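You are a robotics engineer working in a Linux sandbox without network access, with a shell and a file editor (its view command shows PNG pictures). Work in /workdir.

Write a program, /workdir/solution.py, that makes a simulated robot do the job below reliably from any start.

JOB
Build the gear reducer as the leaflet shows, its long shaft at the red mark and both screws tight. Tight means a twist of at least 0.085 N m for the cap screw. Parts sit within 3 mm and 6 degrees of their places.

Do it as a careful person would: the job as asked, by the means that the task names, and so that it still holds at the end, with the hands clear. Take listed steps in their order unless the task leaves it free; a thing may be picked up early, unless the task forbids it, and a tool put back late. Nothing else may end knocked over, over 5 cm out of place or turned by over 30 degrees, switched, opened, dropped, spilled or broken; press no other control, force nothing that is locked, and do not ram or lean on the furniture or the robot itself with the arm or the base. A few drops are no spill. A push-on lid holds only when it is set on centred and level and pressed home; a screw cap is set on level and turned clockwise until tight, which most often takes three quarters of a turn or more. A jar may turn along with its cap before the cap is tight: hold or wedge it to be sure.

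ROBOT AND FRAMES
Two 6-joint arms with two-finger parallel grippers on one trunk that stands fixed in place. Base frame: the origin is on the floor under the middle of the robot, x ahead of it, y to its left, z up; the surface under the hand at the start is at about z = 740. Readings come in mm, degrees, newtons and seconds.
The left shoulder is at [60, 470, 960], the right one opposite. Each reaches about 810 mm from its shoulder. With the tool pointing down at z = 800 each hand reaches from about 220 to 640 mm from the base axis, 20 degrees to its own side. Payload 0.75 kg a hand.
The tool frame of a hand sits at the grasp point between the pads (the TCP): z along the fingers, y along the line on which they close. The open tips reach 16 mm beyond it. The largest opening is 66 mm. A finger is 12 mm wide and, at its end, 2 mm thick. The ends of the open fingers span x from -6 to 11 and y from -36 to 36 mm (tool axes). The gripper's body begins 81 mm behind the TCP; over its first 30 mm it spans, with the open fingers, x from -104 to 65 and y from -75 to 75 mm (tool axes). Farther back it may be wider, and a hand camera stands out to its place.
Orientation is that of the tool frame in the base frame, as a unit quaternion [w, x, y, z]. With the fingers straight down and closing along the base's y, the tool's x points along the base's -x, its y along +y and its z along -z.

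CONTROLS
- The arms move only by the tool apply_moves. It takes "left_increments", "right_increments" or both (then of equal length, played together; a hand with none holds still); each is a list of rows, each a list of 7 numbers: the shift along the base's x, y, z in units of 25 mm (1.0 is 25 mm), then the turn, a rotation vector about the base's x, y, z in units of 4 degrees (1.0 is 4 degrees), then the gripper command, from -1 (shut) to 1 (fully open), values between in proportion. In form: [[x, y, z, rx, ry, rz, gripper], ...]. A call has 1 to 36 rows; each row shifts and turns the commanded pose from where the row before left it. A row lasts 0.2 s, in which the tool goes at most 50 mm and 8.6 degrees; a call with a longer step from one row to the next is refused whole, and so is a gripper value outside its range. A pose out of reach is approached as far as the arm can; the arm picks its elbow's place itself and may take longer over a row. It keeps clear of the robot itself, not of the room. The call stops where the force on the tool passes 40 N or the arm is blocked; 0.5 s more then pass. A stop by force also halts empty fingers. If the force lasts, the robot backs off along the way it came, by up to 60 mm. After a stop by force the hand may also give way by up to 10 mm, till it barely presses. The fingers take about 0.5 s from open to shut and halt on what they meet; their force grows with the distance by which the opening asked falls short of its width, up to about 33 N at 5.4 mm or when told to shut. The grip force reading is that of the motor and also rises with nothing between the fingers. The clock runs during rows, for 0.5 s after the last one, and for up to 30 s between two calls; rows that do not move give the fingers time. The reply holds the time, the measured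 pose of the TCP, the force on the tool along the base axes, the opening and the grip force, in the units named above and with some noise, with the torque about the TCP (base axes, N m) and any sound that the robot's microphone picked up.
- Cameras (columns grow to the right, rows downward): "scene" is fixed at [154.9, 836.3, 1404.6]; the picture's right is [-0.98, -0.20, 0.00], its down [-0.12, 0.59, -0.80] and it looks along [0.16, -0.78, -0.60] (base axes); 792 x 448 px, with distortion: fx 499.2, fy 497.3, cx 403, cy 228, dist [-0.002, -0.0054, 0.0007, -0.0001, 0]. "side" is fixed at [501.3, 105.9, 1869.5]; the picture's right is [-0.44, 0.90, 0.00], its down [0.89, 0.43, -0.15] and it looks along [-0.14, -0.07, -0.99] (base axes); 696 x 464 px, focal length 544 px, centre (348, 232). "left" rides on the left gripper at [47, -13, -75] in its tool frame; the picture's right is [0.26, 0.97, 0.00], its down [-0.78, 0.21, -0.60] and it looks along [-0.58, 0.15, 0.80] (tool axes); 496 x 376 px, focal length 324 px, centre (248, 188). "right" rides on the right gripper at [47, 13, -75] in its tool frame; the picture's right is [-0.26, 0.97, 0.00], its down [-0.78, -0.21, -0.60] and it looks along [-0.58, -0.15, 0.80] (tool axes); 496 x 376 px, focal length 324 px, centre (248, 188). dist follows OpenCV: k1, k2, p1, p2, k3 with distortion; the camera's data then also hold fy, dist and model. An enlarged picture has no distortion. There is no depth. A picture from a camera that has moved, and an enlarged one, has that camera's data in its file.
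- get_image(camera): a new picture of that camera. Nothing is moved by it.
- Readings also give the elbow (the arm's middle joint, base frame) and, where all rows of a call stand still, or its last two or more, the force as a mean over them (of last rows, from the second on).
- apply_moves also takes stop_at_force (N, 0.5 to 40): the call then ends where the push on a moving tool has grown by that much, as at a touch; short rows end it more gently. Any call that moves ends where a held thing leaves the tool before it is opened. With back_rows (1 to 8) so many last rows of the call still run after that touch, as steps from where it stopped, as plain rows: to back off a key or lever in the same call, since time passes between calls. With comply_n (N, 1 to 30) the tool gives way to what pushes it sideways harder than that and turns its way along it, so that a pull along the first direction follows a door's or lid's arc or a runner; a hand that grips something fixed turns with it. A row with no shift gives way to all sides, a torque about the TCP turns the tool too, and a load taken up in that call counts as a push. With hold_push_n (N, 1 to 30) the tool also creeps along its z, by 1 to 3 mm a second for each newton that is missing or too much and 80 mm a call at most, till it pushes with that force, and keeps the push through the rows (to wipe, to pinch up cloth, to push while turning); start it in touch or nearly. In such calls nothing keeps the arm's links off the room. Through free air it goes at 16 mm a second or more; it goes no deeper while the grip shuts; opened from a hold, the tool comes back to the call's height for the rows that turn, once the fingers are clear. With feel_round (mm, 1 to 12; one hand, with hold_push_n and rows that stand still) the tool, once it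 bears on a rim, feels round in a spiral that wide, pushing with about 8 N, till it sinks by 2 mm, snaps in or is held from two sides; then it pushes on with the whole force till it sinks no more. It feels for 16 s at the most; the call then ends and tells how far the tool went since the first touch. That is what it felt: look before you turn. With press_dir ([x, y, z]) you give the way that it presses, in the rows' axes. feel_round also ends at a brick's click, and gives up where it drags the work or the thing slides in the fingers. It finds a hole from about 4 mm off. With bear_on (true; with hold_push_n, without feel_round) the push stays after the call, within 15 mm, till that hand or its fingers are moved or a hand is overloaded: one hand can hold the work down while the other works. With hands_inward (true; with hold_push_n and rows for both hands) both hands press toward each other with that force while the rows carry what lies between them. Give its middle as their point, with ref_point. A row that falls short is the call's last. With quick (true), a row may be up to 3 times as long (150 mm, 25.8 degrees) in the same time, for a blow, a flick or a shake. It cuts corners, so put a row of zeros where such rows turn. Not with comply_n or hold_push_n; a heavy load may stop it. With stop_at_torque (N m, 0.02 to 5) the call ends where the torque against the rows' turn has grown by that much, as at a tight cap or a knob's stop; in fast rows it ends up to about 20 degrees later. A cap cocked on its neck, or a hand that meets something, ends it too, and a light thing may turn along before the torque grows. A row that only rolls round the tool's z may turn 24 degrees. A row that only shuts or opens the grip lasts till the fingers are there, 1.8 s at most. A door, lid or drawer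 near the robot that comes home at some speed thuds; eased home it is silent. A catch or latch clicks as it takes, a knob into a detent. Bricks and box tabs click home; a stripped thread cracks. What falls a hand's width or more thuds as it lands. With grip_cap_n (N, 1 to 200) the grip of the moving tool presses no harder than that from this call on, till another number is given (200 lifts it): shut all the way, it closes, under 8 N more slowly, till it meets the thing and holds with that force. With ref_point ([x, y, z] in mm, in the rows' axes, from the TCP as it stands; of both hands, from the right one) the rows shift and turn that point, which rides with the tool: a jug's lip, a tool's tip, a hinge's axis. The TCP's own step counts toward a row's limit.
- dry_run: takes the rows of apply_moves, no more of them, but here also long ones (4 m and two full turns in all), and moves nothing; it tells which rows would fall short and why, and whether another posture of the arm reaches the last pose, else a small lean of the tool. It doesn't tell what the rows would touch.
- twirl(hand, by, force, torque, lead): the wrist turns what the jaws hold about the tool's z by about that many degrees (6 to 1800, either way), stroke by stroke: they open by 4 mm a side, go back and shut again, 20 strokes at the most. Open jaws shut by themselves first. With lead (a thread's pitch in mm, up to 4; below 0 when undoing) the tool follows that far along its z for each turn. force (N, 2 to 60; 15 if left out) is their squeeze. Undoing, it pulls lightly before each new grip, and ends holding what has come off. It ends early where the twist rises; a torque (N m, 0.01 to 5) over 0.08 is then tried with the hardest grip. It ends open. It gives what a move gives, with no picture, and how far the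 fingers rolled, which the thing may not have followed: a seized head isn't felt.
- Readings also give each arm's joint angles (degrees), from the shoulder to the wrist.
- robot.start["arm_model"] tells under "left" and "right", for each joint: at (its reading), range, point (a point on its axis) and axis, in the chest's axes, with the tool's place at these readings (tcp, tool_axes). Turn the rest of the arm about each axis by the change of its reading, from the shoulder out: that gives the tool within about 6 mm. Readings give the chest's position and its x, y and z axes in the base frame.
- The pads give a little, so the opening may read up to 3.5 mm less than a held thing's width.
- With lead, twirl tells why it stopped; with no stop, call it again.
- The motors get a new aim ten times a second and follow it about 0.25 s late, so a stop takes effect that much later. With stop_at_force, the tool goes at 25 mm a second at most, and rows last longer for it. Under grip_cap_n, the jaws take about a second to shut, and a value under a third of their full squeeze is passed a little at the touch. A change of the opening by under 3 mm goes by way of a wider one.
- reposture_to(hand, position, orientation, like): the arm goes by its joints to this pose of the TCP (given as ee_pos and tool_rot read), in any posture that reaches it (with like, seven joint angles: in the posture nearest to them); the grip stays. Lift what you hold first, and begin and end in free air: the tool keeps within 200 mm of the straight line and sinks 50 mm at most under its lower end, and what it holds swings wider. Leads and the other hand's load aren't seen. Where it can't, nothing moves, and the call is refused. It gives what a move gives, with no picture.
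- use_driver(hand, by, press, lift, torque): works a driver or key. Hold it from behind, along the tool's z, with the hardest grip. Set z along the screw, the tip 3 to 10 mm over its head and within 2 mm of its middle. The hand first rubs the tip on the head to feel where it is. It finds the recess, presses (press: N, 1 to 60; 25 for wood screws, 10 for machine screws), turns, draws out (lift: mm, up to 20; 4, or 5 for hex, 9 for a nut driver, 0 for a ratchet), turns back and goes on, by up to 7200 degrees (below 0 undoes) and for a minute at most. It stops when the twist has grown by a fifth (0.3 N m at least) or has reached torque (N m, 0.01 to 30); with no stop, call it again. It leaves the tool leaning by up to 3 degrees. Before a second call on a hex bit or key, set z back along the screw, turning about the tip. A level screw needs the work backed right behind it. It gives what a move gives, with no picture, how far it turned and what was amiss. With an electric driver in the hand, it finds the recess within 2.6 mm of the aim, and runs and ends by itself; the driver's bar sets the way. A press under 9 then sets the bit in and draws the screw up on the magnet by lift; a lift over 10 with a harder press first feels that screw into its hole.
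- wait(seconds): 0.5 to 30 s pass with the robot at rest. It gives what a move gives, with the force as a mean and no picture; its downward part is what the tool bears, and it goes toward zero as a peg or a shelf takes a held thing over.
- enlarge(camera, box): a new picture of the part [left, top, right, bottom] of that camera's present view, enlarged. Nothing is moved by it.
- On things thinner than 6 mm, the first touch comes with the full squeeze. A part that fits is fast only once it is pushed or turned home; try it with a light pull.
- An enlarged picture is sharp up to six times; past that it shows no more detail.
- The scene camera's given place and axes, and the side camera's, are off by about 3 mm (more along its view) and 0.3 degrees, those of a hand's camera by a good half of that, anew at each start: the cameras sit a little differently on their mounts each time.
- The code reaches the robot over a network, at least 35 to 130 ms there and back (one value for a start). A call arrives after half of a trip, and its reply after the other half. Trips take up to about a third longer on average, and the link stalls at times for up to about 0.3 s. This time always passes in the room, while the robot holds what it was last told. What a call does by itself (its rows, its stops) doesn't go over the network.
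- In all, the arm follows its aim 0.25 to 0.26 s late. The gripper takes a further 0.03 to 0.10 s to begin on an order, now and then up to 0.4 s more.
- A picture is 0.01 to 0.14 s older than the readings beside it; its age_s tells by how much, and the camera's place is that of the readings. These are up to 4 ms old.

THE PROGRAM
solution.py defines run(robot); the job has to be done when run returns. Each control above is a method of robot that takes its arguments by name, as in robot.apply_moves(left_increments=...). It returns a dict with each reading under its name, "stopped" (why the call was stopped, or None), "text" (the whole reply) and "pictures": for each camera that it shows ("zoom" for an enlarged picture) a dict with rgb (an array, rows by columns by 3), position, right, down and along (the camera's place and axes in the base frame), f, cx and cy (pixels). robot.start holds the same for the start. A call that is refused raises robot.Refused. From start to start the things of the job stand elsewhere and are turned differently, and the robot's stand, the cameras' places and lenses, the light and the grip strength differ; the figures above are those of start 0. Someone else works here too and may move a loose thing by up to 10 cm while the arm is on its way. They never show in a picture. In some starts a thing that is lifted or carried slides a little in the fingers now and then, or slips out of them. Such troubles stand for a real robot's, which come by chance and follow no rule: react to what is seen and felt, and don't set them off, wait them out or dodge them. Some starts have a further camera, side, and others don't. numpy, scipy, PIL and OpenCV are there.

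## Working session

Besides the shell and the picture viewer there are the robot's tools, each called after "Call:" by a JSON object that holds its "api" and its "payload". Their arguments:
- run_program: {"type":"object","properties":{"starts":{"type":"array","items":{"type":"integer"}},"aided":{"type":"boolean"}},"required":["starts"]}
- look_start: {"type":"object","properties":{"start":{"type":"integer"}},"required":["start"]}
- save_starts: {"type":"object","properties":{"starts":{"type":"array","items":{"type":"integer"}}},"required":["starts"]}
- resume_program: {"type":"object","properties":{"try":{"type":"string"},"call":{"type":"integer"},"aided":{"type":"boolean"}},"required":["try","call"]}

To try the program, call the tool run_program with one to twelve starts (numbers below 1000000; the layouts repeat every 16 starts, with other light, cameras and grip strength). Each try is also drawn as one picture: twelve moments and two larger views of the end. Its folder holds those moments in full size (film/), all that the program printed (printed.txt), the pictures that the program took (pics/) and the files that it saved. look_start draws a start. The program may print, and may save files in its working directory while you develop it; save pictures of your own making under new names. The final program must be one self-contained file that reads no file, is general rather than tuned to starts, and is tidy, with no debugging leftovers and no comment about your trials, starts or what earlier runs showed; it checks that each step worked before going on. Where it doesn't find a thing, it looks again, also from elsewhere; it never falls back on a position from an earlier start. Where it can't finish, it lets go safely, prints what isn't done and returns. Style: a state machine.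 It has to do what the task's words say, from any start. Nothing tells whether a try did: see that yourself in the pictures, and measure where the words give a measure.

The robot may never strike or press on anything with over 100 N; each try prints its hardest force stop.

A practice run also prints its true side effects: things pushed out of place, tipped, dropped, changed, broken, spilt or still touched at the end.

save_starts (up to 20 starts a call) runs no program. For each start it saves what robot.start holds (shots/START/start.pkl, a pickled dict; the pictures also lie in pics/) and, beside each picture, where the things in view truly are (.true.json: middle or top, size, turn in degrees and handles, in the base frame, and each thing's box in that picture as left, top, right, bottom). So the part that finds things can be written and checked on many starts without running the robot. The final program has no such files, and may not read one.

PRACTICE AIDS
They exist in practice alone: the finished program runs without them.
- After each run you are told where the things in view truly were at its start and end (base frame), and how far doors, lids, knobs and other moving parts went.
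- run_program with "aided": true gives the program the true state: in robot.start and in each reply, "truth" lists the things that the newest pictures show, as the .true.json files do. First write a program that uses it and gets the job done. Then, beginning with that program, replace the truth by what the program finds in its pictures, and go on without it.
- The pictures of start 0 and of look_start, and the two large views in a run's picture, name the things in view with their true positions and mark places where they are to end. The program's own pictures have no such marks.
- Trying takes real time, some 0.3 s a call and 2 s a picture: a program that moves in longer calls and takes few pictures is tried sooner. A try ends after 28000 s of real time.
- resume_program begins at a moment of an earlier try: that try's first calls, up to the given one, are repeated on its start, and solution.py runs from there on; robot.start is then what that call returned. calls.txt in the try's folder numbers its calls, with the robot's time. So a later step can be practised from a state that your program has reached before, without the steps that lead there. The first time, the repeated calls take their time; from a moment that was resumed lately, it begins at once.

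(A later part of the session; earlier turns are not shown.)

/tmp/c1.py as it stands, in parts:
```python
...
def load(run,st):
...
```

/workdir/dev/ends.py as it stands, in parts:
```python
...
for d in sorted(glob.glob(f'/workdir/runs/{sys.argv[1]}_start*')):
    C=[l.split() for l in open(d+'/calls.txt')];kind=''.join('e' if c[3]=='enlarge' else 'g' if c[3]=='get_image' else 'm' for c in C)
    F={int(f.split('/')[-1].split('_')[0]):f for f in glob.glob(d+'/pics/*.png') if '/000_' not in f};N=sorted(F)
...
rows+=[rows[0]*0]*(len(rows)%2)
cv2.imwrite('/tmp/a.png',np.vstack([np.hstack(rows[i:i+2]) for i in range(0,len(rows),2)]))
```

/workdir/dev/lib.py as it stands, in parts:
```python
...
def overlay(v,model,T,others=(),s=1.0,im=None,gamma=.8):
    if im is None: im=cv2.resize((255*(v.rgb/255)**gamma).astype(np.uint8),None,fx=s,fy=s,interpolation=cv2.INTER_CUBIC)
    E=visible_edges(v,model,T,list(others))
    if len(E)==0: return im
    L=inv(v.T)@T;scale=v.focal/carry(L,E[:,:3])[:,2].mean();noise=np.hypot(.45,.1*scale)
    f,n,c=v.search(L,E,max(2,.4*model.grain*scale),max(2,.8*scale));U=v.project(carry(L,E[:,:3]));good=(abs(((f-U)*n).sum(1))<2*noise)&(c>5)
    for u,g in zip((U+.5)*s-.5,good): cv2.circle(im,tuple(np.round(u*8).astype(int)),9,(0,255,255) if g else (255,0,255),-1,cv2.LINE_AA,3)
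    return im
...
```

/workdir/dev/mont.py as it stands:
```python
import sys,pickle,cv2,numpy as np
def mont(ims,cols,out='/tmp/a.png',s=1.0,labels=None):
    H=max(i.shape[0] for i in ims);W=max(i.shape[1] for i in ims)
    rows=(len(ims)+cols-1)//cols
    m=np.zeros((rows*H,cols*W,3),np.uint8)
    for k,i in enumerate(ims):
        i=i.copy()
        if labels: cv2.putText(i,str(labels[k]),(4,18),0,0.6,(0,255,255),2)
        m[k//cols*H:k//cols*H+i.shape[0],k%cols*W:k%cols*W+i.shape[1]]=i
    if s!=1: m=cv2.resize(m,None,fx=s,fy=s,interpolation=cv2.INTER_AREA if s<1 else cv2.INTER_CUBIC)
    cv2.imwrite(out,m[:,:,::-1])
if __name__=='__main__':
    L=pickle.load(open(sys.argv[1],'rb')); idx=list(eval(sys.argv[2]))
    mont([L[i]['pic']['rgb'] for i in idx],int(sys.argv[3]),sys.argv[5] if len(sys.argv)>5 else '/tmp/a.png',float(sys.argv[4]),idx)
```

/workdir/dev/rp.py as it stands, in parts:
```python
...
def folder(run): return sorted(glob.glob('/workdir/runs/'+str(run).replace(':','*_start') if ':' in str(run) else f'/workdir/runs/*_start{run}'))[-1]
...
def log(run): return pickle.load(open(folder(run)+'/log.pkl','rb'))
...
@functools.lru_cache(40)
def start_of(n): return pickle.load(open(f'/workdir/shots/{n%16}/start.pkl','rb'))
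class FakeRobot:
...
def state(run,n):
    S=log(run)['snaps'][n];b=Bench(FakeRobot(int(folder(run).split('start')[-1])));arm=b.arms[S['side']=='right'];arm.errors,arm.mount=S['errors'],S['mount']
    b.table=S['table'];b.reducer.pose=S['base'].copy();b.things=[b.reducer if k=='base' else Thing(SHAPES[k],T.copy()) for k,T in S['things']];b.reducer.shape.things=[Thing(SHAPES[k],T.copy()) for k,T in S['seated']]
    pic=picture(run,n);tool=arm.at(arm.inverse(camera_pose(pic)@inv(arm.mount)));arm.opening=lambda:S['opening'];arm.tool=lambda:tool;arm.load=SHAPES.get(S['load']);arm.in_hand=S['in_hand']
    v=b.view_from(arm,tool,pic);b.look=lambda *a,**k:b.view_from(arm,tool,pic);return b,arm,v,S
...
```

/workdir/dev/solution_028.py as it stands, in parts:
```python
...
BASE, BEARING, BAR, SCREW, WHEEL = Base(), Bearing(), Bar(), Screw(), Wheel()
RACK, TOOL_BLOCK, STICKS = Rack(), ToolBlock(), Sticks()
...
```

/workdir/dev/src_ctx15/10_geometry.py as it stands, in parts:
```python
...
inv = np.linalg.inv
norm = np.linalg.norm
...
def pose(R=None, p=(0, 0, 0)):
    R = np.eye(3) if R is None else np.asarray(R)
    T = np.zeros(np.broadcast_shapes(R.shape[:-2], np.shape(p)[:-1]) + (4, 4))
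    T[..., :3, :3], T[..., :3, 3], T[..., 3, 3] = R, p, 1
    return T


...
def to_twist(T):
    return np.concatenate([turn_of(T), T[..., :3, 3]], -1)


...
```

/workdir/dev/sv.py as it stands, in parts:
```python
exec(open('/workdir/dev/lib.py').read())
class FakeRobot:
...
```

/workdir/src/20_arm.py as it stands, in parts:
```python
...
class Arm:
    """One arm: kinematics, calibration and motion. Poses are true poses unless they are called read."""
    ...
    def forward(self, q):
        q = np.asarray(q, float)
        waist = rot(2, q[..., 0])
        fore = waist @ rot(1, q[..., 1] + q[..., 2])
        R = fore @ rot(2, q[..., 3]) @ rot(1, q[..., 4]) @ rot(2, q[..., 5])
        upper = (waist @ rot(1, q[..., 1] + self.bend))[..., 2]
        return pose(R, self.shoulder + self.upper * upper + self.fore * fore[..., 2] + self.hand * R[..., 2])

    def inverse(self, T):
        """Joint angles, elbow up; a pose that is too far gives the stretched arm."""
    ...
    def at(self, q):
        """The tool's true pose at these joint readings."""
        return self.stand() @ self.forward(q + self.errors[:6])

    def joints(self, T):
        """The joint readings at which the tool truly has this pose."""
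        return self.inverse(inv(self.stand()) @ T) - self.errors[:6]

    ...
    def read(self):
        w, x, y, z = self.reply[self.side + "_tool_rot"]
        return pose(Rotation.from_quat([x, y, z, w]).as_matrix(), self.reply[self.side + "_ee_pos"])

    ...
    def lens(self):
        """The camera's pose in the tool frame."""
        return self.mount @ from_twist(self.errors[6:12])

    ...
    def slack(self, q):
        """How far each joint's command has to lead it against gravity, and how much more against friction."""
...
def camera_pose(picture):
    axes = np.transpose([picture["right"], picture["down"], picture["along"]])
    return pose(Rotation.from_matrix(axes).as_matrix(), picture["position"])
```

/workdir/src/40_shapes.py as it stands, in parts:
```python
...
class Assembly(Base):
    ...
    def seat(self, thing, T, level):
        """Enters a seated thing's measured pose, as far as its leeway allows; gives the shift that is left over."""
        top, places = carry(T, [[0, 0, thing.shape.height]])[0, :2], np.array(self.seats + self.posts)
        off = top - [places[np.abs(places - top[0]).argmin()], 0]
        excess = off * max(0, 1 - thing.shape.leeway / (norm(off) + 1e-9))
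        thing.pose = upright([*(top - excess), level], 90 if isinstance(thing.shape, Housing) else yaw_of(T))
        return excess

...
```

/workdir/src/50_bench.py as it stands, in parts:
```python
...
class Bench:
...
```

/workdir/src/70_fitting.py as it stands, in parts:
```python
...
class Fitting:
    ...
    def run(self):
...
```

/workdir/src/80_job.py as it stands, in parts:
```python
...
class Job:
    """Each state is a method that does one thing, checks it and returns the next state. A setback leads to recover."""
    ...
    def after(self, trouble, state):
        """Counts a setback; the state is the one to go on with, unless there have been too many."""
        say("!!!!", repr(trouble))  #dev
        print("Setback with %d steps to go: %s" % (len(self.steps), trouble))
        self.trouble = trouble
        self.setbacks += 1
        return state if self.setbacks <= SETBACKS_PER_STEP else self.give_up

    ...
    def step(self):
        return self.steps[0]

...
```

```bash
cd /workdir; cat dev/lib.py; sed -n 1,200p dev/stub.py | cut -c1-260
```

```text
import sys,pickle,glob,json,time; sys.path.insert(0,'/workdir/dev')
for f in sorted(glob.glob('/workdir/src/*.py')): exec(compile(open(f).read(),f,'exec'))
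from mont import mont
np.set_printoptions(suppress=True,precision=2,linewidth=170)
def overlay(v,model,T,others=(),s=1.0,im=None,gamma=.8):
    if im is None: im=cv2.resize((255*(v.rgb/255)**gamma).astype(np.uint8),None,fx=s,fy=s,interpolation=cv2.INTER_CUBIC)
    E=visible_edges(v,model,T,list(others))
    if len(E)==0: return im
    L=inv(v.T)@T;scale=v.focal/carry(L,E[:,:3])[:,2].mean();noise=np.hypot(.45,.1*scale)
    f,n,c=v.search(L,E,max(2,.4*model.grain*scale),max(2,.8*scale));U=v.project(carry(L,E[:,:3]));good=(abs(((f-U)*n).sum(1))<2*noise)&(c>5)
    for u,g in zip((U+.5)*s-.5,good): cv2.circle(im,tuple(np.round(u*8).astype(int)),9,(0,255,255) if g else (255,0,255),-1,cv2.LINE_AA,3)
    return im
def run_pics(folder):
    out=[]
    for f in sorted(glob.glob(f'/workdir/runs/{folder}/pics/*.png')):
        d=json.load(open(f[:-4]+'.json'));d['rgb']=cv2.imread(f)[:,:,::-1].copy();d['file']=f;out.append(d)
    return out
def shapefit(V,Ts,make,p,fixed=(),reaches=(3,2,2),tilt=10,dz=10):
    keys=[k for k in p if k not in fixed];x=np.r_[[p[k] for k in keys],np.zeros(6*len(V))];p0=x[:len(keys)].copy();T00=list(Ts)
    for reach in reaches:
        M=[]
        for v,T in zip(V,Ts):
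            eye=inv(T)[:3,3];E,bodies=make(p,eye);m,n,c=v.search(T,E,reach);W=v.T@T
            M.append((m,n,unhidden(E[:,:3],eye,bodies,-.45)&unhidden(carry(W,E[:,:3]),v.T[:3,3],v.screens,1)&(c>8)&v.inside(m),eye))
        def f(x):
            q={**p,**dict(zip(keys,x))};o=[(x[:len(keys)]-p0)*.3]
            for i,(v,T,(m,n,ok,eye)) in enumerate(zip(V,T00,M)):
                y=x[len(keys)+6*i:][:6];E=make(q,eye)[0]
                o+=[((v.project(carry(T@from_twist(y),E[ok,:3]))-m[ok])*n[ok]).sum(1),y/[tilt,tilt,10,10,10,dz]]
            return np.concatenate(o)
        from scipy.sparse import lil_matrix
        N=[M[i][2].sum()+6 for i in range(len(V))];S=lil_matrix((len(keys)+sum(N),len(x)));S[:,:len(keys)]=1;r0=len(keys)
        for i,n in enumerate(N): S[r0:r0+n,len(keys)+6*i:len(keys)+6*i+6]=1;r0+=n
        from scipy.optimize._numdiff import approx_derivative,group_columns
        g=group_columns(S)
        r=least_squares(f,x,lambda x:approx_derivative(f,x,method='2-point',sparsity=(S,g)).toarray(),loss='cauchy',f_scale=reach/5,max_nfev=6);x=r.x
        p={**p,**dict(zip(keys,x))};Ts=[T@from_twist(x[len(keys)+6*i:][:6]) for i,T in enumerate(T00)]
    print({k:round(float(x),2) for k,x in p.items()},'med',np.median(abs(r.fun)).round(2))
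    return p,Ts
def scatter(X,Y,C,title,w=320,h=240,big=None):
    im=np.full((h,w,3),255,np.uint8);x0,x1,y0,y1=min(X),max(X)+1e-6,min(Y),max(Y)+1e-6
    px=lambda x,y:(int(30+(x-x0)/(x1-x0)*(w-40)),int(h-20-(y-y0)/(y1-y0)*(h-45)))
    st=[s for s in(.05,.1,.2,.5,1,2,5,10,20,50,100) if (y1-y0)/s<9][0]
    for y in np.arange(np.ceil(y0/st),y1/st)*st: cv2.line(im,px(x0,y),px(x1,y),(215,215,215));cv2.putText(im,'%g'%round(y,2),(0,px(x0,y)[1]+4),0,.33,(0,0,0))
    for k,(x,y,c) in enumerate(zip(X,Y,C)): cv2.circle(im,px(x,y),4 if big is not None and big[k] else 2,{1:(220,0,0),-1:(0,0,220),0:(130,130,130)}[int(c)],1 if big is not None and big[k] else -1)
    cv2.putText(im,f'{title} x {x0:.2f}..{x1:.2f}',(30,14),0,.45,(0,0,0));return im
"""kinematic stub with an oracle for sight: catches crashes only"""
import sys,pickle,os,json,numpy as np,time
n=int(sys.argv[1]);ARGV=sys.argv;sys.argv=sys.argv[:1];__name__='stub'
exec(open('/workdir/dev/planall.py').read());world=layout(n%16)
for f in ['/workdir/src/15_dev.py']+ARGV[2:]: exec(open(f).read())
os.makedirs(f'/tmp/x_start{n}',exist_ok=True);os.chdir(f'/tmp/x_start{n}')
if not world.all_of(TOOL_BLOCK):
    P=upright([300,-500,740]);world.things+=[Thing(TOOL_BLOCK,P)]+[Thing(s,P@T) for s,T in COMES_WITH[TOOL_BLOCK]]
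s0=pickle.load(open(f'/workdir/shots/{n%32}/start.pkl','rb'));rng=np.random.default_rng(n);P_FAIL=float(os.environ.get('FAIL',0))
class R:
    start=s0;Refused=EOFError
    def __init__(s): s.A={k:Arm(s,k) for k in('left','right')};s.T={k:a.read() for k,a in s.A.items()};s.o=dict(left=66,right=66);s.t=0;s.floor=None
    def rep(s,**k):
        r=dict(s0);r['t']=s.t;r['text']='t: 0'
        for a,T in s.T.items():
            x,y,z,w=Rotation.from_matrix(T[:3,:3]).as_quat();r[a+'_tool_rot']=[w,x,y,z];r[a+'_ee_pos']=T[:3,3].tolist();r[a+'_opening']=s.o[a]
        r.update(k);return r
    def apply_moves(s,**k):
        for a,arm in s.A.items():
            for row in k.get(a+'_increments',[]):
                row=np.array(row);assert np.linalg.norm(row[:3])<=2 and np.linalg.norm(row[3:6])<=2.15*(3 if k.get('quick') else 1) and abs(row[6])<=1,row
                C=arm.command;arm.command=pose(Rotation.from_rotvec(row[3:6]*4,degrees=True).as_matrix()@C[:3,:3],C[:3,3]+25*row[:3]);s.o[a]=33*(row[6]+1) or JOB.step.shape.width-1;s.t+=.2
                q=arm.inverse(arm.command);q0=arm.inverse(s.T[a]);sag,f=arm.slack(q0);sag,f=arm.slack(q-sag);s.T[a]=arm.forward(np.clip(q0,q-sag-f,q-sag+f))
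        s.t+=.6
        stopped="stub" if rng.random()<P_FAIL/5 else "torque" if "stop_at_torque" in k and rng.random()<.3 else None
        if stopped:
            for a,arm in s.A.items():
                if a+'_increments' in k: arm.command=s.T[a]
        if rng.random()<P_FAIL/10 and JOB.arm.load:
            s.o[JOB.arm.side]=0;s.drop(JOB.arm.load)
        return s.rep(stopped=stopped)
    def drop(s,shape):
        spots,c=free_spots(JOB.bench,shape);world.things.append(Thing(shape,pose(p=spots[rng.integers(len(spots))])@(shape.stands if shape.lies is None else shape.lies)))
    def get_image(s,camera):
        r=s.enlarge(camera,0);r['pictures'][camera]=r['pictures']['zoom'];return r
    def enlarge(s,camera,box):
        C=s.T[camera]@s.A[camera].mount;p=dict(s0['pictures'][camera]);p.update(position=C[:3,3],right=C[:3,0],down=C[:3,1],along=C[:3,2]);return s.rep(pictures={'zoom':p})
def fit(v,m,g,*a,**k):
    g=np.reshape(g,(-1,4,4))
    if m is BASE: return Match(world.reducer.pose,.9,99,.9,np.eye(6))
    if rng.random()<P_FAIL:
        if JOB.leg and m is JOB.leg.thing.shape and JOB.leg.thing in JOB.bench.things and len(world.all_of(m))<2: world.things.append(Thing(m,JOB.leg.thing.pose))
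        return Match(g[0],.1,3,.1,np.eye(6))
    return Match(g[len(g)//2],.9,99,.9,np.eye(6))
def notice(bench,arm,missing):
    v=bench.look(arm)
    for t in list(world.things):
        s=BASE if t is world.reducer else t.shape
        if s in missing() and v.inside(v.pixels([t.pose[:3,3]]),20)[0]:
            register(bench,Thing(s,t.pose),missing())
            for o in list(world.things):
                if o is not world.reducer and (o is t or o.shape in [x for x,_ in COMES_WITH.get(s,[])]): world.things.remove(o)
if P_FAIL:
    real=Fitting.is_past;Fitting.is_past=lambda s,l:real(s,l) and rng.random()>.3
robot=Counted(R());JOB=Job(robot);t0=time.time();dev_run(JOB);print('sim',robot.t,'calls',robot.calls,'cpu',time.time()-t0)
```

```bash
cd /workdir; cat > dev/replay.py <<'E'
"""replay(run folder): a robot that hands out a try's pictures in order; moves are only mimicked"""
exec(open('/workdir/dev/lib.py').read())
import os
class Desync(Exception): pass
class Replay:
    Refused=EOFError
    def __init__(s,run):
        s.dir=sorted(glob.glob('/workdir/runs/'+run.replace(':','*_start')))[-1];s.n=int(s.dir.split('start')[-1])
        s.start=pickle.load(open(f'/workdir/shots/{s.n}/start.pkl','rb'))
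        s.F=sorted([f for f in glob.glob(s.dir+'/pics/*.png') if '/000_' not in f],key=lambda f:int(f.split('/')[-1].split('_')[0]))
        C=[l.split() for l in open(s.dir+'/calls.txt')];s.C=[c for c in C if c[3] in('enlarge','get_image')];s.k=0
        s.A={k:Arm(s,k) for k in('left','right')};s.T={k:a.read() for k,a in s.A.items()};s.o=dict(left=66,right=66);s.t=0;s.calls=0;s.last={};s.strict=True
    def pic(s,k):
        f=s.F[k];d=json.load(open(f[:-4]+'.json'));d['rgb']=cv2.imread(f)[:,:,::-1].copy();return d
    def rep(s,**k):
        r=dict(s.start);r['t']=s.t;r['text']='t: 0'
        for a,T in s.T.items():
            x,y,z,w=Rotation.from_matrix(T[:3,:3]).as_quat();r[a+'_tool_rot']=[w,x,y,z];r[a+'_ee_pos']=T[:3,3].tolist();r[a+'_opening']=s.o[a]
        r.update(k);return r
    def apply_moves(s,**k):
        for a,arm in s.A.items():
            for row in k.get(a+'_increments',[]):
                row=np.array(row);C=arm.command;arm.command=pose(Rotation.from_rotvec(row[3:6]*4,degrees=True).as_matrix()@C[:3,:3],C[:3,3]+25*row[:3]);s.o[a]=33*(row[6]+1) or s.job.step.shape.width-1
                q=arm.inverse(arm.command);q0=arm.inverse(s.T[a]);sag,f=arm.slack(q0);sag,f=arm.slack(q-sag);s.T[a]=arm.forward(np.clip(q0,q-sag-f,q-sag+f))
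        return s.rep(stopped=None)
    def take(s,camera,kind):
        p=s.pic(s.k);off=norm((s.T[camera]@s.A[camera].mount)[:3,3]-p['position'])
        if s.strict and (off>40 or s.C[s.k][3]!=kind): raise Desync(f'picture {s.k}: {kind} vs {s.C[s.k]}, off {off:.0f}')
        s.t=float(s.C[s.k][1]);s.k+=1;return s.rep(pictures={'zoom':p,camera:p})
    def get_image(s,camera): return s.take(camera,'get_image')
    def enlarge(s,camera,box): return s.take(camera,'enlarge')
VERB=[1];SHOWN=[]
def say(*a):
    if VERB[0]: print(*[round(float(x),2) if isinstance(x,(float,np.floating)) else x for x in a])
def show(tag,v,*items): SHOWN.append((tag,v,items,R.k-1));return f'[k{R.k-1}]'
snapshot=truth_near=lambda *a:''
def replay(run,until=None):
    global R
    R=Replay(run);job=R.job=Job(R);state=job.find_base
    while state and not (until and until(job,state)):
        try: state=state()
        except Setback as e: state=job.after(e,job.recover)
        except Desync as e: print('DESYNC',e);break
    return job
def sheet(ks,cols=4,s=.8,plain=False):
    ims=[]
    for k in ks:
        got=[x for x in SHOWN if x[3]==k];rgb=R.pic(k)['rgb'];im=cv2.resize((255*(rgb/255)**.8).astype(np.uint8),None,fx=s,fy=s,interpolation=cv2.INTER_AREA)
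        for tag,v,items,_ in [] if plain else got:
            for m,T,o in items: im=overlay(v,m,T,o,s,im)
        im=cv2.resize(im,(int(496*s),int(376*s)));cv2.putText(im,f'k{k} t{R.C[k][1]} '+' '.join(x[0] for x in got),(4,im.shape[0]-8),0,.55,(255,255,0),2);ims.append(im)
    ims+=[ims[0]*0]*(-len(ims)%cols);cv2.imwrite('/tmp/a.png',np.vstack([np.hstack(ims[i:i+cols]) for i in range(0,len(ims),cols)])[:,:,::-1])
E
cat > /tmp/r.py <<'E'
exec(open('/workdir/dev/replay.py').read())
job=replay('028:260',lambda j,s:j.calibrated or R.k>34)
sheet([x[3] for x in SHOWN if x[0]=='calib'][:12])
E
OMP_NUM_THREADS=1 python3 /tmp/r.py | cut -c1-200
```

```text
  identify base 1.0 0.83 1.0 0.83 [564.6   42.4  732.72] -70.34 4.0 [k3]
  identify bearing 0.84 0.84 0.97 0.97 [442.86  64.99 734.09] 0.01 2.86 [k4]
  calib 0.98 227 0.11 [k5]
  calib 1.0 254 0.24 [k6]
  calib 0.98 261 0.28 [k7]
  calib 0.99 240 0.31 [k8]
  calib 0.97 205 0.56 [k9]
  calib 0.99 250 0.53 [k10]
  calib 1.0 270 0.5 [k11]
  calib 0.99 256 0.5 [k12]
  calib 1.0 241 1.44 [k13]
  calib 1.0 276 1.6 [k14]
  calib 1.0 249 1.98 [k15]
  calib 0.98 270 2.38 [k16]
!!!! Setback("the pictures of the base don't agree")
Setback with 19 steps to go: the pictures of the base don't agree
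  identify base 1.0 0.68 1.0 0.68 [565.58  42.65 731.95] -71.08 3.47 [k20]
  identify bearing 0.79 0.79 0.97 0.97 [445.08  66.4  733.4 ] 0.0 2.47 [k21]
  calib 1.0 223 0.11 [k22]
  calib 1.0 251 0.29 [k23]
  calib 0.98 257 0.32 [k24]
  calib 1.0 239 0.4 [k25]
  calib 0.95 205 0.57 [k26]
  calib 1.0 252 0.58 [k27]
  calib 1.0 271 0.55 [k28]
  calib 0.99 255 0.54 [k29]
  calib 0.99 240 1.44 [k30]
  calib 1.0 276 1.58 [k31]
  calib 0.99 241 2.03 [k32]
  calib 0.97 269 2.32 [k33]
!!!! Setback("the pictures of the base don't agree")
Setback with 19 steps to go: the pictures of the base don't agree
  identify base 1.0 0.68 1.0 0.68 [566.09  43.4  732.38] -71.1 3.35 [k37]
  identify bearing 0.81 0.81 0.94 0.94 [445.51  67.11 733.84] 0.0 2.38 [k38]
```

```bash
cd /workdir; cat > /tmp/r.py <<'E'
exec(open('/workdir/dev/replay.py').read())
VERB[0]=0
old=Bench.calibrate;ALL=[]
def cal(b,S):
    r=old(b,S)
    if len(S)==12:
        ALL.append((r,list(S),[a.errors.copy() for a in b.arms],b.reducer.pose.copy(),b.table))
        if len(ALL) in (1,9):
            print('left over',r,b.table,b.reducer.pose[:3,3]);[print(a.errors) for a in b.arms]
            for a,(f,w) in b.fingers.items(): print('seat',a.side,w@to_twist(a.lens()@f))
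            for k,q,seen,w in S:
                a=b.arms[k];m=to_twist(inv(b.reducer.pose)@a.at(q)@a.lens()@seen);print(k,q.round(0),m,'|',round(float(norm(w@m)),1))
    return r
Bench.calibrate=cal
job=replay('028:260',lambda j,s:j.calibrated)
print([round(float(a[0]),2) for a in ALL]);pickle.dump(ALL,open('/tmp/cal260.pkl','wb'))
E
OMP_NUM_THREADS=1 python3 /tmp/r.py | grep -v Setback | cut -c1-200; grep -h "  calib" runs/02[4567]*_start*/log.txt | awk '{print $4}' | python3 -c "
import sys,numpy as np
x=np.array([float(l) for l in sys.stdin if l.strip()!='inf']);print(len(x),np.percentile(x,[50,90,99,100]))"
```

```text
left over 2.3770686721872303 738.715175348079 [560.64  75.85 738.72]
[ 1.25 -0.48  0.16 -0.21  1.21  1.35  0.05  0.02 -0.03  0.6   0.98  0.99  0.32  0.28  0.01  0.99  0.58  0.76]
[ 0.29 -0.54 -0.4   1.63 -2.56 -0.63 -0.4   0.13  0.01 -1.77 -2.5   1.02 -0.24  0.87  0.   -0.99 -0.58  0.48]
seat left [ 0.13  0.15  0.09  0.24 -0.2  -0.2 ]
seat right [-0.18 -1.14  0.29 -0.45  0.11 -0.24]
0 [-38.  38.  32.  -2. 105.  22.] [ 0.07 -0.14  0.14 -0.2   0.22 -0.59] | 1.5
0 [-44.   8.  91.   2.  59.  -4.] [ 0.02 -0.06  0.04 -0.18  0.51 -0.86] | 1.5
0 [-62.   0. 122.  43.  35. -48.] [-0.07  0.04 -0.13  0.24 -0.58 -0.13] | 1.4
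0 [-37.  -7. 130.  -5.  18.  32.] [-0.    0.1   0.03 -0.33  0.11  0.42] | 1.0
0 [-18.  26.  89. -39.  53.  83.] [ 0.08 -0.11 -0.09  0.83 -0.25  0.72] | 2.2
0 [-74.  26.  82.  37.  65. -88.] [ 0.02 -0.1  -0.1  -0.05  0.13 -0.1 ] | 0.5
1 [ 50.  37.  40.  -9.  89. -39.] [-0.06  0.02 -0.04  0.89  0.68 -0.96] | 2.4
1 [ 23.  61.  27.  35.  91. -59.] [-0.23  0.24  0.07 -1.93 -0.36 -0.83] | 3.4
1 [ 21.  28.  80.  34.  67. -79.] [ 1.21 -0.22  0.06  0.31  8.75  8.25] | 20.8
1 [ 52.  18.  81. -12.  62. -14.] [-0.    0.04  0.05  0.6   0.12 -0.21] | 1.1
1 [ 65.  32.  80. -37.  45.  85.] [ 0.04  0.01 -0.04 -0.69 -0.68  0.69] | 1.9
1 [ 44.   6. 114.   2.  24. -30.] [-0.06  0.01  0.06 -0.18 -1.33 -0.6 ] | 2.4
left over 1.1786375041619281 738.9007248048906 [561.04  75.78 738.9 ]
[ 1.29 -0.32  0.06 -0.26  1.25  1.49  0.07  0.04 -0.02  0.56  1.    1.02  0.17  0.17  0.01  0.99  0.69  0.35]
[ 0.27 -0.37 -0.45  1.7  -2.58 -0.56 -0.38  0.14  0.01 -1.78 -2.46  1.03 -0.19  0.7   0.   -0.99 -0.68  0.72]
seat left [ 0.05  0.27  0.11  0.2  -0.19 -0.09]
seat right [-0.24 -1.07  0.31 -0.51  0.13 -0.24]
0 [-38.  40.  30.  -2. 105.  22.] [ 0.04 -0.3   0.04  0.6   0.13 -0.7 ] | 1.6
0 [-44.   9.  90.   1.  60.  -4.] [-0.05 -0.09  0.01 -0.22 -0.05 -0.55] | 1.1
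0 [-62.   1. 122.  43.  34. -48.] [-0.    0.05 -0.07 -0.03  0.03  0.22] | 0.8
0 [-37.  -6. 130.  -6.  18.  32.] [ 0.05  0.06  0.04 -0.03  0.14  0.27] | 0.8
0 [-18.  27.  89. -39.  53.  83.] [ 0.03  0.01 -0.07  0.02 -0.13  0.09] | 0.6
0 [-74.  27.  81.  37.  65. -87.] [ 0.01 -0.1  -0.1  -0.09  0.05 -0.  ] | 0.5
1 [ 50.  38.  39.  -9.  90. -39.] [-0.06  0.06 -0.07  0.58  0.6  -0.42] | 1.7
1 [ 23.  59.  30.  35.  90. -59.] [-0.19  0.17  0.04 -1.51 -0.47 -0.81] | 2.8
1 [ 21.  28.  79.  34.  67. -79.] [ 0.61 -0.15  0.04  0.24  3.88  3.73] | 9.5
1 [ 52.  17.  82. -13.  60. -13.] [ 0.02  0.01  0.02  0.87 -0.02 -0.28] | 1.5
1 [ 65.  32.  82. -37.  45.  84.] [ 0.05 -0.   -0.05 -0.83 -0.41  0.34] | 1.6
1 [ 44.   6. 115.   3.  24. -31.] [-0.06  0.    0.09 -0.03 -1.23 -0.41] | 2.2
[2.38, 2.32, 3.86, 1.93, 1.84, 3.81, 1.21, 3.1, 1.18]
588 [0.27   0.58   0.8104 3.07  ]
```

```bash
cd /workdir; cat > /tmp/r.py <<'E'
exec(open('/workdir/dev/replay.py').read())
R=Replay('028:260');ALL=pickle.load(open('/tmp/cal260.pkl','rb'));b=Bench(R)
r,S,E,P,t=ALL[-1]
for a,e in zip(b.arms,E): a.errors=e
arm=b.arms[1];K=[k for k in range(170) if R.C[k][3]=='enlarge' and np.abs(arm.inverse(camera_pose(R.pic(k))@inv(arm.mount))-S[8][1]).max()<6]
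for (r,S,_,_,_),k in zip(ALL,K):
    _,q,seen,w=S[8];m=to_twist(inv(P)@arm.at(q)@arm.lens()@seen);qt=arm.joints(P@inv(seen)@inv(arm.lens()))
    print(k,R.C[k][:2],R.pic(k)['age_s'],q.round(1),'true-read',(qt-q).round(1),m.round(1))
C=open(R.dir+'/calls.txt').read().split('\n');n=int(R.C[K[0]][0]);print(C[n-5:n+4])
E
OMP_NUM_THREADS=1 python3 /tmp/r.py | cut -c1-220; grep -l "don't agree" runs/02*_start*/log.txt
```

```text
13 ['27', '43.5'] 0.109 [ 20.7  27.5  79.7  34.3  66.6 -79.1] true-read [-0.1  0.1  1.1  0.2  0.1 -0. ] [ 1.2 -0.2  0.   0.3  9.1  8.7]
30 ['59', '94.8'] 0.119 [ 20.6  27.4  79.5  34.2  67.  -79.5] true-read [-0.1  0.1  0.9  0.1  0.2  0.1] [ 1.3 -0.1  0.1  0.3  8.8  8.8]
47 ['91', '145.1'] 0.109 [ 20.6  27.8  78.8  34.1  67.1 -79.2] true-read [-0.1  0.2  1.6  0.1  0.4  0. ] [ 2.1 -0.2 -0.1  0.7 15.7 15.2]
64 ['123', '195.5'] 0.116 [ 20.6  27.6  79.5  34.4  66.5 -79.5] true-read [-0.1  0.   0.8  0.1  0.2  0. ] [ 1.  -0.2  0.  -0.   7.6  6.8]
81 ['155', '246.0'] 0.11 [ 20.7  28.3  78.5  34.   67.4 -78.8] true-read [-0.1  0.1  0.8  0.2  0.1 -0. ] [ 0.9 -0.2  0.1  0.1  6.6  6.6]
98 ['187', '296.1'] 0.106 [ 20.7  27.6  79.1  34.   67.1 -79.2] true-read [-0.1  0.   1.7  0.2  0.2  0. ] [ 1.9 -0.2  0.   0.3 14.5 14.3]
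115 ['219', '345.8'] 0.097 [ 20.7  27.8  79.2  34.3  66.7 -79.6] true-read [-0.1  0.   0.5  0.1  0.1 -0. ] [ 0.6 -0.1  0.  -0.1  4.4  3.9]
132 ['251', '395.4'] 0.098 [ 20.8  27.8  79.1  34.   66.7 -79.1] true-read [-0.1  0.1  1.2  0.1  0.2  0. ] [ 1.6 -0.2  0.   0.1 11.3 11.6]
149 ['283', '444.9'] 0.122 [ 20.6  28.   78.7  34.3  67.1 -79.3] true-read [-0.1  0.1  0.3  0.1  0.2  0. ] [ 0.6 -0.1  0.   0.2  3.9  3.7]
['23 38.5 s enlarge', '24 41.3 s apply_moves', '25 41.4 s enlarge', '26 43.5 s apply_moves', '27 43.5 s enlarge', '28 46.3 s apply_moves', '29 46.4 s enlarge', '30 49.8 s apply_moves', '31 49.9 s enlarge']
runs/022_start148/log.txt
runs/026_start228/log.txt
```

```bash
cd /workdir; cat > /tmp/q.py <<'E'
exec(open('/workdir/dev/rp.py').read())
b=Bench(FakeRobot(0))
for run in (240,241,243,244,246,251,253,255,228,226):
    L=log(run);b=Bench(FakeRobot(run));F=sorted([f for f in glob.glob(f'{folder(run)}/pics/*.json') if '/000_' not in f],key=lambda f:int(f.split('/')[-1].split('_')[0]))
    T={a.side:np.array([a.forward(m[4]) for m in L['moves'] if m[0]==a.side]) for a in b.arms};D=[];tags=[]
    for f,(n,S) in zip(F,L['snaps'].items()):
        d=json.load(open(f));dist=norm((T[S['side']]@S['mount'])[:,:3,3]-d['position'],axis=1).min();D.append(dist);tags.append(S.get('shown',[('',)])[0][0])
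    D=np.array(D)[3:];tags=tags[3:];print(run,len(D),np.percentile(D,[50,75,90,97]).round(2),[(D>x).sum() for x in(.3,.5,1,2)],[(tags[k],round(float(D[k]),1)) for k in np.argsort(-D)[:7]])
E
OMP_NUM_THREADS=1 python3 /tmp/q.py | sed 's/np.int64//g'| cut -c1-250
```

```text
240 265 [0.69 0.85 1.07 1.41] [(256), (199), (33), (2)] [('bearing', 90.5), ('bearing', 90.5), ('small gear', 1.6), ('search', 1.5), ('part', 1.5), ('part', 1.5), ('part', 1.5)]
241 454 [1.13 1.43 1.76 1.98] [(447), (426), (288), (12)] [('held', 2.5), ('large gear', 2.3), ('held', 2.3), ('blue housing', 2.3), ('held', 2.1), ('check', 2.1), ('bridge bar', 2.0)]
243 297 [0.9  1.16 1.33 1.53] [(290), (253), (112), (0)] [('check', 1.9), ('calib', 1.8), ('bearing', 1.8), ('blue housing', 1.7), ('check', 1.7), ('part', 1.7), ('base', 1.7)]
244 297 [0.75 1.05 1.29 1.47] [(280), (234), (82), (2)] [('bearing', 122.3), ('calib', 2.6), ('check', 1.7), ('calib', 1.6), ('part', 1.6), ('base', 1.5), ('part', 1.5)]
246 667 [0.67 0.88 1.13 1.39] [(620), (483), (113), (2)] [('part', 2.2), ('hand wheel', 2.0), ('base', 2.0), ('part', 1.9), ('base', 1.7), ('search', 1.7), ('calib', 1.7)]
251 265 [0.6  0.98 1.33 1.75] [(240), (176), (64), (3)] [('part', 2.1), ('part', 2.0), ('part', 2.0), ('part', 2.0), ('part', 1.9), ('part', 1.9), ('part', 1.8)]
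253 243 [0.71 0.92 1.11 1.28] [(235), (192), (42), (0)] [('base', 1.8), ('part', 1.6), ('base', 1.5), ('part', 1.4), ('calib', 1.4), ('part', 1.4), ('search', 1.3)]
255 289 [0.93 1.19 1.39 1.69] [(282), (256), (119), (1)] [('base', 2.8), ('bearing', 1.9), ('part', 1.8), ('base', 1.8), ('calib', 1.8), ('hand wheel', 1.7), ('part', 1.7)]
228 355 [0.67 0.95 1.21 1.87] [(337), (267), (68), (9)] [('part', 4.6), ('base', 4.5), ('held', 3.6), ('calib', 2.9), ('part', 2.4), ('base', 2.4), ('search', 2.3)]
226 197 [0.84 1.16 1.42 1.66] [(183), (156), (76), (2)] [('bearing', 58.2), ('bearing', 58.2), ('part', 1.8), ('part', 1.7), ('part', 1.7), ('base', 1.7), ('base', 1.7)]
```

```bash
cd /workdir; cat > /tmp/q.py <<'E'
exec(open('/workdir/dev/rp.py').read())
for run in (241,244,228):
    L=log(run);b=Bench(FakeRobot(run));F=sorted([f for f in glob.glob(f'{folder(run)}/pics/*.json') if '/000_' not in f],key=lambda f:int(f.split('/')[-1].split('_')[0]))
    T={a.side:np.array([a.forward(m[4]) for m in L['moves'] if m[0]==a.side]) for a in b.arms};D=[];G=[];prev=None;side=[]
    for f,(n,S) in list(zip(F,L['snaps'].items()))[3:]:
        d=json.load(open(f));C=camera_pose(d);X=T[S['side']];k=norm((X@S['mount'])[:,:3,3]-d['position'],axis=1).argmin();m=to_twist(inv(X[k])@C@inv(S['mount']))
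        if norm(m)<10: D.append(m);side.append(S['side'])
        if prev and prev[0]==n-1 and prev[2]==S['side']: G.append(to_twist(inv(prev[1])@C))
        prev=n,C,S['side']
    D=np.array(D);G=np.array(G);side=np.array(side)
    for s in('left','right'): print(run,s,'mean',D[side==s].mean(0),'sd',D[side==s].std(0))
    print('  consecutive',len(G),G.mean(0),G.std(0),np.percentile(norm(G[:,3:],axis=1),[50,90,99]))
E
OMP_NUM_THREADS=1 python3 /tmp/q.py | cut -c1-250
```

```text
241 left mean [ 0.12  0.02 -0.01  0.49  0.75  0.13] sd [0.12 0.2  0.09 0.48 0.43 0.33]
241 right mean [ 0.01 -0.11 -0.02 -0.97 -0.05  0.32] sd [0.11 0.58 0.15 0.95 0.33 0.82]
  consecutive 189 [-0.   -0.   -0.   -0.01 -0.02 -0.01] [0.02 0.01 0.01 0.08 0.1  0.09] [0.1  0.22 0.55]
244 left mean [ 0.01  0.    0.03  0.38 -0.25  0.05] sd [0.07 0.09 0.08 0.4  0.25 0.3 ]
244 right mean [-0.04 -0.05 -0.01 -0.51  0.81 -0.06] sd [0.13 0.17 0.17 0.49 0.44 0.35]
  consecutive 91 [-0.01  0.   -0.    0.    0.01  0.02] [0.02 0.01 0.02 0.06 0.1  0.08] [0.   0.22 0.46]
228 left mean [-0.   -0.06  0.    0.06  0.27  0.2 ] sd [0.1  0.09 0.09 0.51 0.35 0.44]
228 right mean [ 0.03 -0.03 -0.01 -0.52  0.04  0.25] sd [0.17 0.24 0.14 0.85 0.41 0.59]
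  consecutive 105 [-0.    0.    0.    0.    0.01  0.01] [0.03 0.01 0.01 0.07 0.18 0.08] [0.1  0.29 0.71]
```

Call:
{"api": "save_starts", "payload": {"starts": [228,241,244,246,251,253]}}

```text
shots/228: start.pkl, pics/000_scene.true.json, pics/000_right.true.json, pics/000_left.true.json, pics/000_side.true.json
shots/241: start.pkl, pics/000_scene.true.json, pics/000_right.true.json, pics/000_left.true.json, pics/000_side.true.json
shots/244: start.pkl, pics/000_scene.true.json, pics/000_right.true.json, pics/000_left.true.json, pics/000_side.true.json
shots/246: start.pkl, pics/000_scene.true.json, pics/000_right.true.json, pics/000_left.true.json, pics/000_side.true.json
shots/251: start.pkl, pics/000_scene.true.json, pics/000_right.true.json, pics/000_left.true.json, pics/000_side.true.json
shots/253: start.pkl, pics/000_scene.true.json, pics/000_right.true.json, pics/000_left.true.json, pics/000_side.true.json
```

```bash
cd /workdir; sed -i "s#def start_of(n): return pickle.load(open(f'/workdir/shots/{n%16}/start.pkl','rb'))#def start_of(n): return pickle.load(open((glob.glob(f'/workdir/shots/{n}/start.pkl')+[f'/workdir/shots/{n%16}/start.pkl'])[0],'rb'))#" dev/rp.py; cat > /tmp/q.py <<'E'
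exec(open('/workdir/dev/rp.py').read())
for run in (241,244,228,246,251,253):
    L=log(run);b=Bench(FakeRobot(run));F=sorted([f for f in glob.glob(f'{folder(run)}/pics/*.json') if '/000_' not in f],key=lambda f:int(f.split('/')[-1].split('_')[0]))
    T={a.side:np.array([a.forward(m[4]) for m in L['moves'] if m[0]==a.side]) for a in b.arms};D=[];side=[];tags=[]
    for f,(n,S) in list(zip(F,L['snaps'].items()))[3:]:
        d=json.load(open(f));C=camera_pose(d);X=T[S['side']];k=norm((X@S['mount'])[:,:3,3]-d['position'],axis=1).argmin();m=to_twist(inv(X[k])@C@inv(S['mount']))
        if norm(m)<20: D.append(m);side.append(S['side']);tags.append(S.get('shown',[('',)])[0][0])
    D=np.array(D);side=np.array(side);N=norm(D[:,3:],axis=1)
    for s in('left','right'): print(run,s,'mean',D[side==s].mean(0),'sd',D[side==s].std(0))
    print('   ',len(N),np.percentile(N,[50,75,90,97]),[int((N>x).sum()) for x in(.5,.8,1,2)],[(tags[k],round(float(N[k]),1)) for k in np.argsort(-N)[:6]])
E
OMP_NUM_THREADS=1 python3 /tmp/q.py | cut -c1-250
```

```text
241 left mean [ 0.11  0.01 -0.02  0.4   0.81  0.24] sd [0.12 0.34 0.12 0.59 0.52 0.44]
241 right mean [ 0.01 -0.1  -0.02 -0.94 -0.2   0.47] sd [0.12 0.6  0.16 0.96 0.34 0.8 ]
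    454 [1.19 1.49 1.89 2.21] [429, 345, 279, 28] [('held', 6.6), ('held', 6.5), ('held', 5.9), ('held', 5.7), ('held', 4.9), ('held', 2.8)]
244 left mean [ 0.01  0.    0.02  0.36 -0.32 -0.04] sd [0.07 0.08 0.08 0.37 0.25 0.28]
244 right mean [-0.05 -0.07 -0.01 -0.47  0.77 -0.22] sd [0.12 0.16 0.18 0.47 0.49 0.38]
    296 [0.79 1.11 1.46 1.65] [249, 146, 98, 1] [('calib', 3.0), ('part', 2.0), ('base', 1.9), ('check', 1.9), ('calib', 1.8), ('part', 1.8)]
228 left mean [-0.   -0.06  0.   -0.04  0.37  0.13] sd [0.1  0.1  0.09 0.5  0.37 0.45]
228 right mean [ 0.03 -0.02 -0.02 -0.54 -0.02  0.21] sd [0.19 0.25 0.13 0.82 0.42 0.61]
    355 [0.76 1.01 1.4  1.89] [275, 164, 94, 11] [('part', 5.0), ('base', 4.8), ('held', 4.7), ('held', 3.3), ('calib', 3.0), ('search', 2.7)]
246 left mean [ 0.05 -0.04 -0.    0.28 -0.05 -0.24] sd [0.09 0.11 0.1  0.48 0.36 0.29]
246 right mean [-0.05 -0.05 -0.01 -0.27  0.26  0.01] sd [0.08 0.11 0.11 0.4  0.33 0.28]
    667 [0.62 0.81 1.05 1.32] [460, 172, 82, 1] [('part', 2.3), ('small gear', 1.7), ('search', 1.7), ('base', 1.7), ('hand wheel', 1.7), ('held', 1.6)]
251 left mean [-0.03 -0.09  0.02 -0.36  0.4   0.14] sd [0.07 0.06 0.08 0.27 0.53 0.23]
251 right mean [-0.06  0.03  0.03  0.11 -0.57  0.11] sd [0.08 0.08 0.09 0.45 0.43 0.35]
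    265 [0.75 1.05 1.33 1.69] [212, 120, 79, 2] [('part', 2.0), ('part', 2.0), ('part', 2.0), ('part', 1.9), ('part', 1.8), ('base', 1.8)]
253 left mean [ 0.06 -0.06  0.03  0.25 -0.64 -0.12] sd [0.06 0.1  0.07 0.42 0.33 0.33]
253 right mean [-0.01 -0.01 -0.09  0.45  0.54 -0.12] sd [0.13 0.08 0.06 0.44 0.38 0.26]
    243 [0.87 1.07 1.27 1.53] [223, 150, 83, 0] [('base', 1.9), ('part', 1.8), ('part', 1.7), ('part', 1.6), ('part', 1.6), ('part', 1.5)]
```

```bash
cd /workdir; cat > solution.py <<'E'
import numpy as np
from scipy.spatial.transform import Rotation
def run(robot):
    np.set_printoptions(precision=2,suppress=True)
    for k in range(8):
        r=robot.get_image(camera="left") if k%2 else robot.enlarge(camera="left",box=[100,100,224,194])
        p=list(r["pictures"].values())[0]
        if "left_ee_pos" not in r: print(list(r));continue
        w,x,y,z=r["left_tool_rot"];R=Rotation.from_quat([x,y,z,w]).as_matrix()
        print(r["left_ee_pos"],p["position"],R.T@(np.array(p["position"])-r["left_ee_pos"]),r["left_joint angles"][:4])
    for k in range(3): print(robot.wait(seconds=0.5)["left_ee_pos"])
E
```

```text
(no output)
```

Call:
{"api": "resume_program", "payload": {"try": "028_start266", "call": 4, "aided": true}}

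```text
start 266: the program ran to its end; ended at 8 s after 11 calls; force stops 0; side effects: none; picture: runs/031_start266/film.png
truly, at the start (base frame, mm): reducer base middle [436.0, 84.0, 786.0], turned -82.0 degrees; flanged housing middle [286.0, 361.0, 751.0], turned -14.0 degrees; ball bearing middle [326.0, 266.0, 746.0], turned -75.0 degrees; long shaft middle [475.0, 350.0, 795.0], turned -90.0 degrees; flanged housing middle [563.0, 437.0, 750.0], turned 20.0 degrees; ball bearing middle [259.0, 520.0, 746.0], turned 65.0 degrees; short shaft middle [475.0, 290.0, 786.0], turned -90.0 degrees; flanged housing middle [254.0, 249.0, 751.0], turned -155.0 degrees; ball bearing middle [546.0, 156.0, 746.0], turned 109.0 degrees; stepped shaft middle [475.0, 410.0, 786.0], turned -90.0 degrees; small gear middle [405.0, -102.0, 751.0], turned -62.0 degrees; large gear middle [302.0, -176.0, 751.0], turned 169.0 degrees; small gear middle [445.0, -261.0, 751.0], turned -92.0 degrees; large gear middle [295.0, -295.0, 751.0], turned -16.0 degrees; bridge bar middle [248.0, 41.0, 757.0], turned -87.0 degrees; hand wheel middle [365.0, -438.0, 751.0], turned 134.0 degrees
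truly, at the end (base frame, mm): reducer base middle [436.0, 84.0, 786.0], turned -82.0 degrees; flanged housing middle [286.0, 361.0, 751.0], turned -14.0 degrees; ball bearing middle [326.0, 266.0, 746.0], turned -75.0 degrees; long shaft middle [475.0, 350.0, 795.0], turned -90.0 degrees; flanged housing middle [563.0, 437.0, 750.0], turned 20.0 degrees; ball bearing middle [259.0, 520.0, 746.0], turned 65.0 degrees; short shaft middle [475.0, 290.0, 786.0], turned -90.0 degrees; flanged housing middle [254.0, 249.0, 751.0], turned -155.0 degrees; ball bearing middle [546.0, 156.0, 746.0], turned 109.0 degrees; stepped shaft middle [475.0, 410.0, 786.0], turned -90.0 degrees; small gear middle [405.0, -102.0, 751.0], turned -62.0 degrees; large gear middle [302.0, -176.0, 751.0], turned 169.0 degrees; small gear middle [445.0, -261.0, 751.0], turned -92.0 degrees; large gear middle [295.0, -295.0, 751.0], turned -16.0 degrees; bridge bar middle [248.0, 41.0, 757.0], turned -87.0 degrees; hand wheel middle [365.0, -438.0, 751.0], turned 134.0 degrees
['stopped', 'text', '4.00 times; it has an f, cx and cy of its own', 'truth', 'pictures']
['stopped', 'text', 'taken', 'truth', 'pictures']
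['stopped', 'text', '4.00 times; it has an f, cx and cy of its own', 'truth', 'pictures']
['stopped', 'text', 'taken', 'truth', 'pictures']
['stopped', 'text', '4.00 times; it has an f, cx and cy of its own', 'truth', 'pictures']
['stopped', 'text', 'taken', 'truth', 'pictures']
['stopped', 'text', '4.00 times; it has an f, cx and cy of its own', 'truth', 'pictures']
['stopped', 'text', 'taken', 'truth', 'pictures']
[261.2, 126.2, 1086.7]
[261.2, 126.2, 1086.7]
[261.2, 126.2, 1086.7]
```

```bash
cd /workdir; cp dev/solution_028.py solution.py; cat > /tmp/r.py <<'E'
exec(open('/workdir/dev/replay.py').read())
VERB[0]=0
for run in ('028:259','028:264'):
    job=replay(run,lambda j,s:s.__name__=='plan');b=job.bench;R.strict=False
    print(run,R.k,len(R.C),[(t.shape.name,t.pose[:2,3].round().tolist()) for t in b.things if t.shape in (TOOL_BLOCK,SCREW,STICKS)])
    pickle.dump(dict(errors=[a.errors for a in b.arms],table=b.table,area=b.area,base=b.reducer.pose,things=[(t.shape.name,t.pose) for t in b.things]),open(f'/tmp/st{R.n}.pkl','wb'))
    print(open(R.dir+'/printed.txt').read().count('\n'),[ (k,R.C[k][1]) for k in range(0,len(R.C),40)])
E
OMP_NUM_THREADS=1 python3 /tmp/r.py | cut -c1-420
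```

```text
028:259 49 737 [('tool block', [566.0, -271.0]), ('screw', [576.0, -229.0]), ('screw', [568.0, -262.0]), ('sticks', [346.0, -92.0])]
26 [(0, '0.1'), (40, '82.7'), (80, '288.2'), (120, '483.3'), (160, '733.1'), (200, '906.7'), (240, '1065.2'), (280, '1264.7'), (320, '1295.7'), (360, '1320.8'), (400, '1345.4'), (440, '1368.4'), (480, '1394.8'), (520, '1501.7'), (560, '1661.2'), (600, '1693.6'), (640, '1720.4'), (680, '1836.1'), (720, '1906.7')]
DESYNC picture 34: enlarge vs ['57', '77.2', 's', 'get_image'], off 208
028:264 34 405 [('sticks', [321.0, 63.0])]
21 [(0, '0.1'), (40, '90.4'), (80, '295.3'), (120, '474.9'), (160, '714.5'), (200, '930.2'), (240, '1036.0'), (280, '1078.1'), (320, '1130.9'), (360, '1275.8'), (400, '1655.0')]
```

```bash
cd /workdir; cat > /tmp/r.py <<'E'
exec(open('/workdir/dev/replay.py').read())
for n in (241,244,251,253,256,258,259,260):
    class F: start=pickle.load(open(f'/workdir/shots/{n}/start.pkl','rb'))
    print(n,[Arm(F,s).mount[:3,3] for s in('left','right')],F.start['pictures']['left'].get('age_s'))
class F: start=pickle.load(open('/workdir/shots/10/start.pkl','rb'))
a=Arm(F,'left');fs=sorted(glob.glob('/workdir/runs/031_start266/pics/*.json'));print([f.split('/')[-1] for f in fs][:8])
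for f in fs[-3:]:
    C=camera_pose(json.load(open(f)));Rt=C[:3,:3]@a.mount[:3,:3].T;print(Rt.T@(C[:3,3]-[261.2,126.2,1086.7]))
R=Replay('028:259');SHOWN=[]
sheet([286,288,290,292,300,310,545,548,552,556,640,660,664,668,672,676],4,.72,True)
E
OMP_NUM_THREADS=1 python3 /tmp/r.py | cut -c1-220
```

```text
241 [array([ 46.42, -13.29, -74.65]), array([ 47.58,  13.41, -76.62])] 0.036
244 [array([ 47.05, -11.69, -74.97]), array([ 47.71,  11.93, -75.89])] 0.022
251 [array([ 46.92, -13.13, -74.82]), array([ 46.59,  13.23, -76.13])] 0.041
253 [array([ 47.35, -11.99, -74.73]), array([ 46.96,  11.72, -76.  ])] 0.095
256 [array([ 46.75, -12.23, -75.07]), array([ 47.85,  12.53, -75.7 ])] 0.101
258 [array([ 46.9 , -11.89, -74.88]), array([ 47.64,  12.12, -76.14])] 0.027
259 [array([ 47.55, -12.94, -74.65]), array([ 46.31,  12.47, -76.29])] 0.116
260 [array([ 47.1 , -13.44, -74.87]), array([ 46.4 ,  12.76, -76.24])] 0.104
['005_zoom.json', '006_left.json', '007_zoom.json', '008_left.json', '010_zoom.json', '011_left.json', '012_zoom.json', '013_left.json']
[ 46.63 -12.19 -74.39]
[ 46.63 -12.19 -74.39]
[ 46.63 -12.19 -74.39]
```

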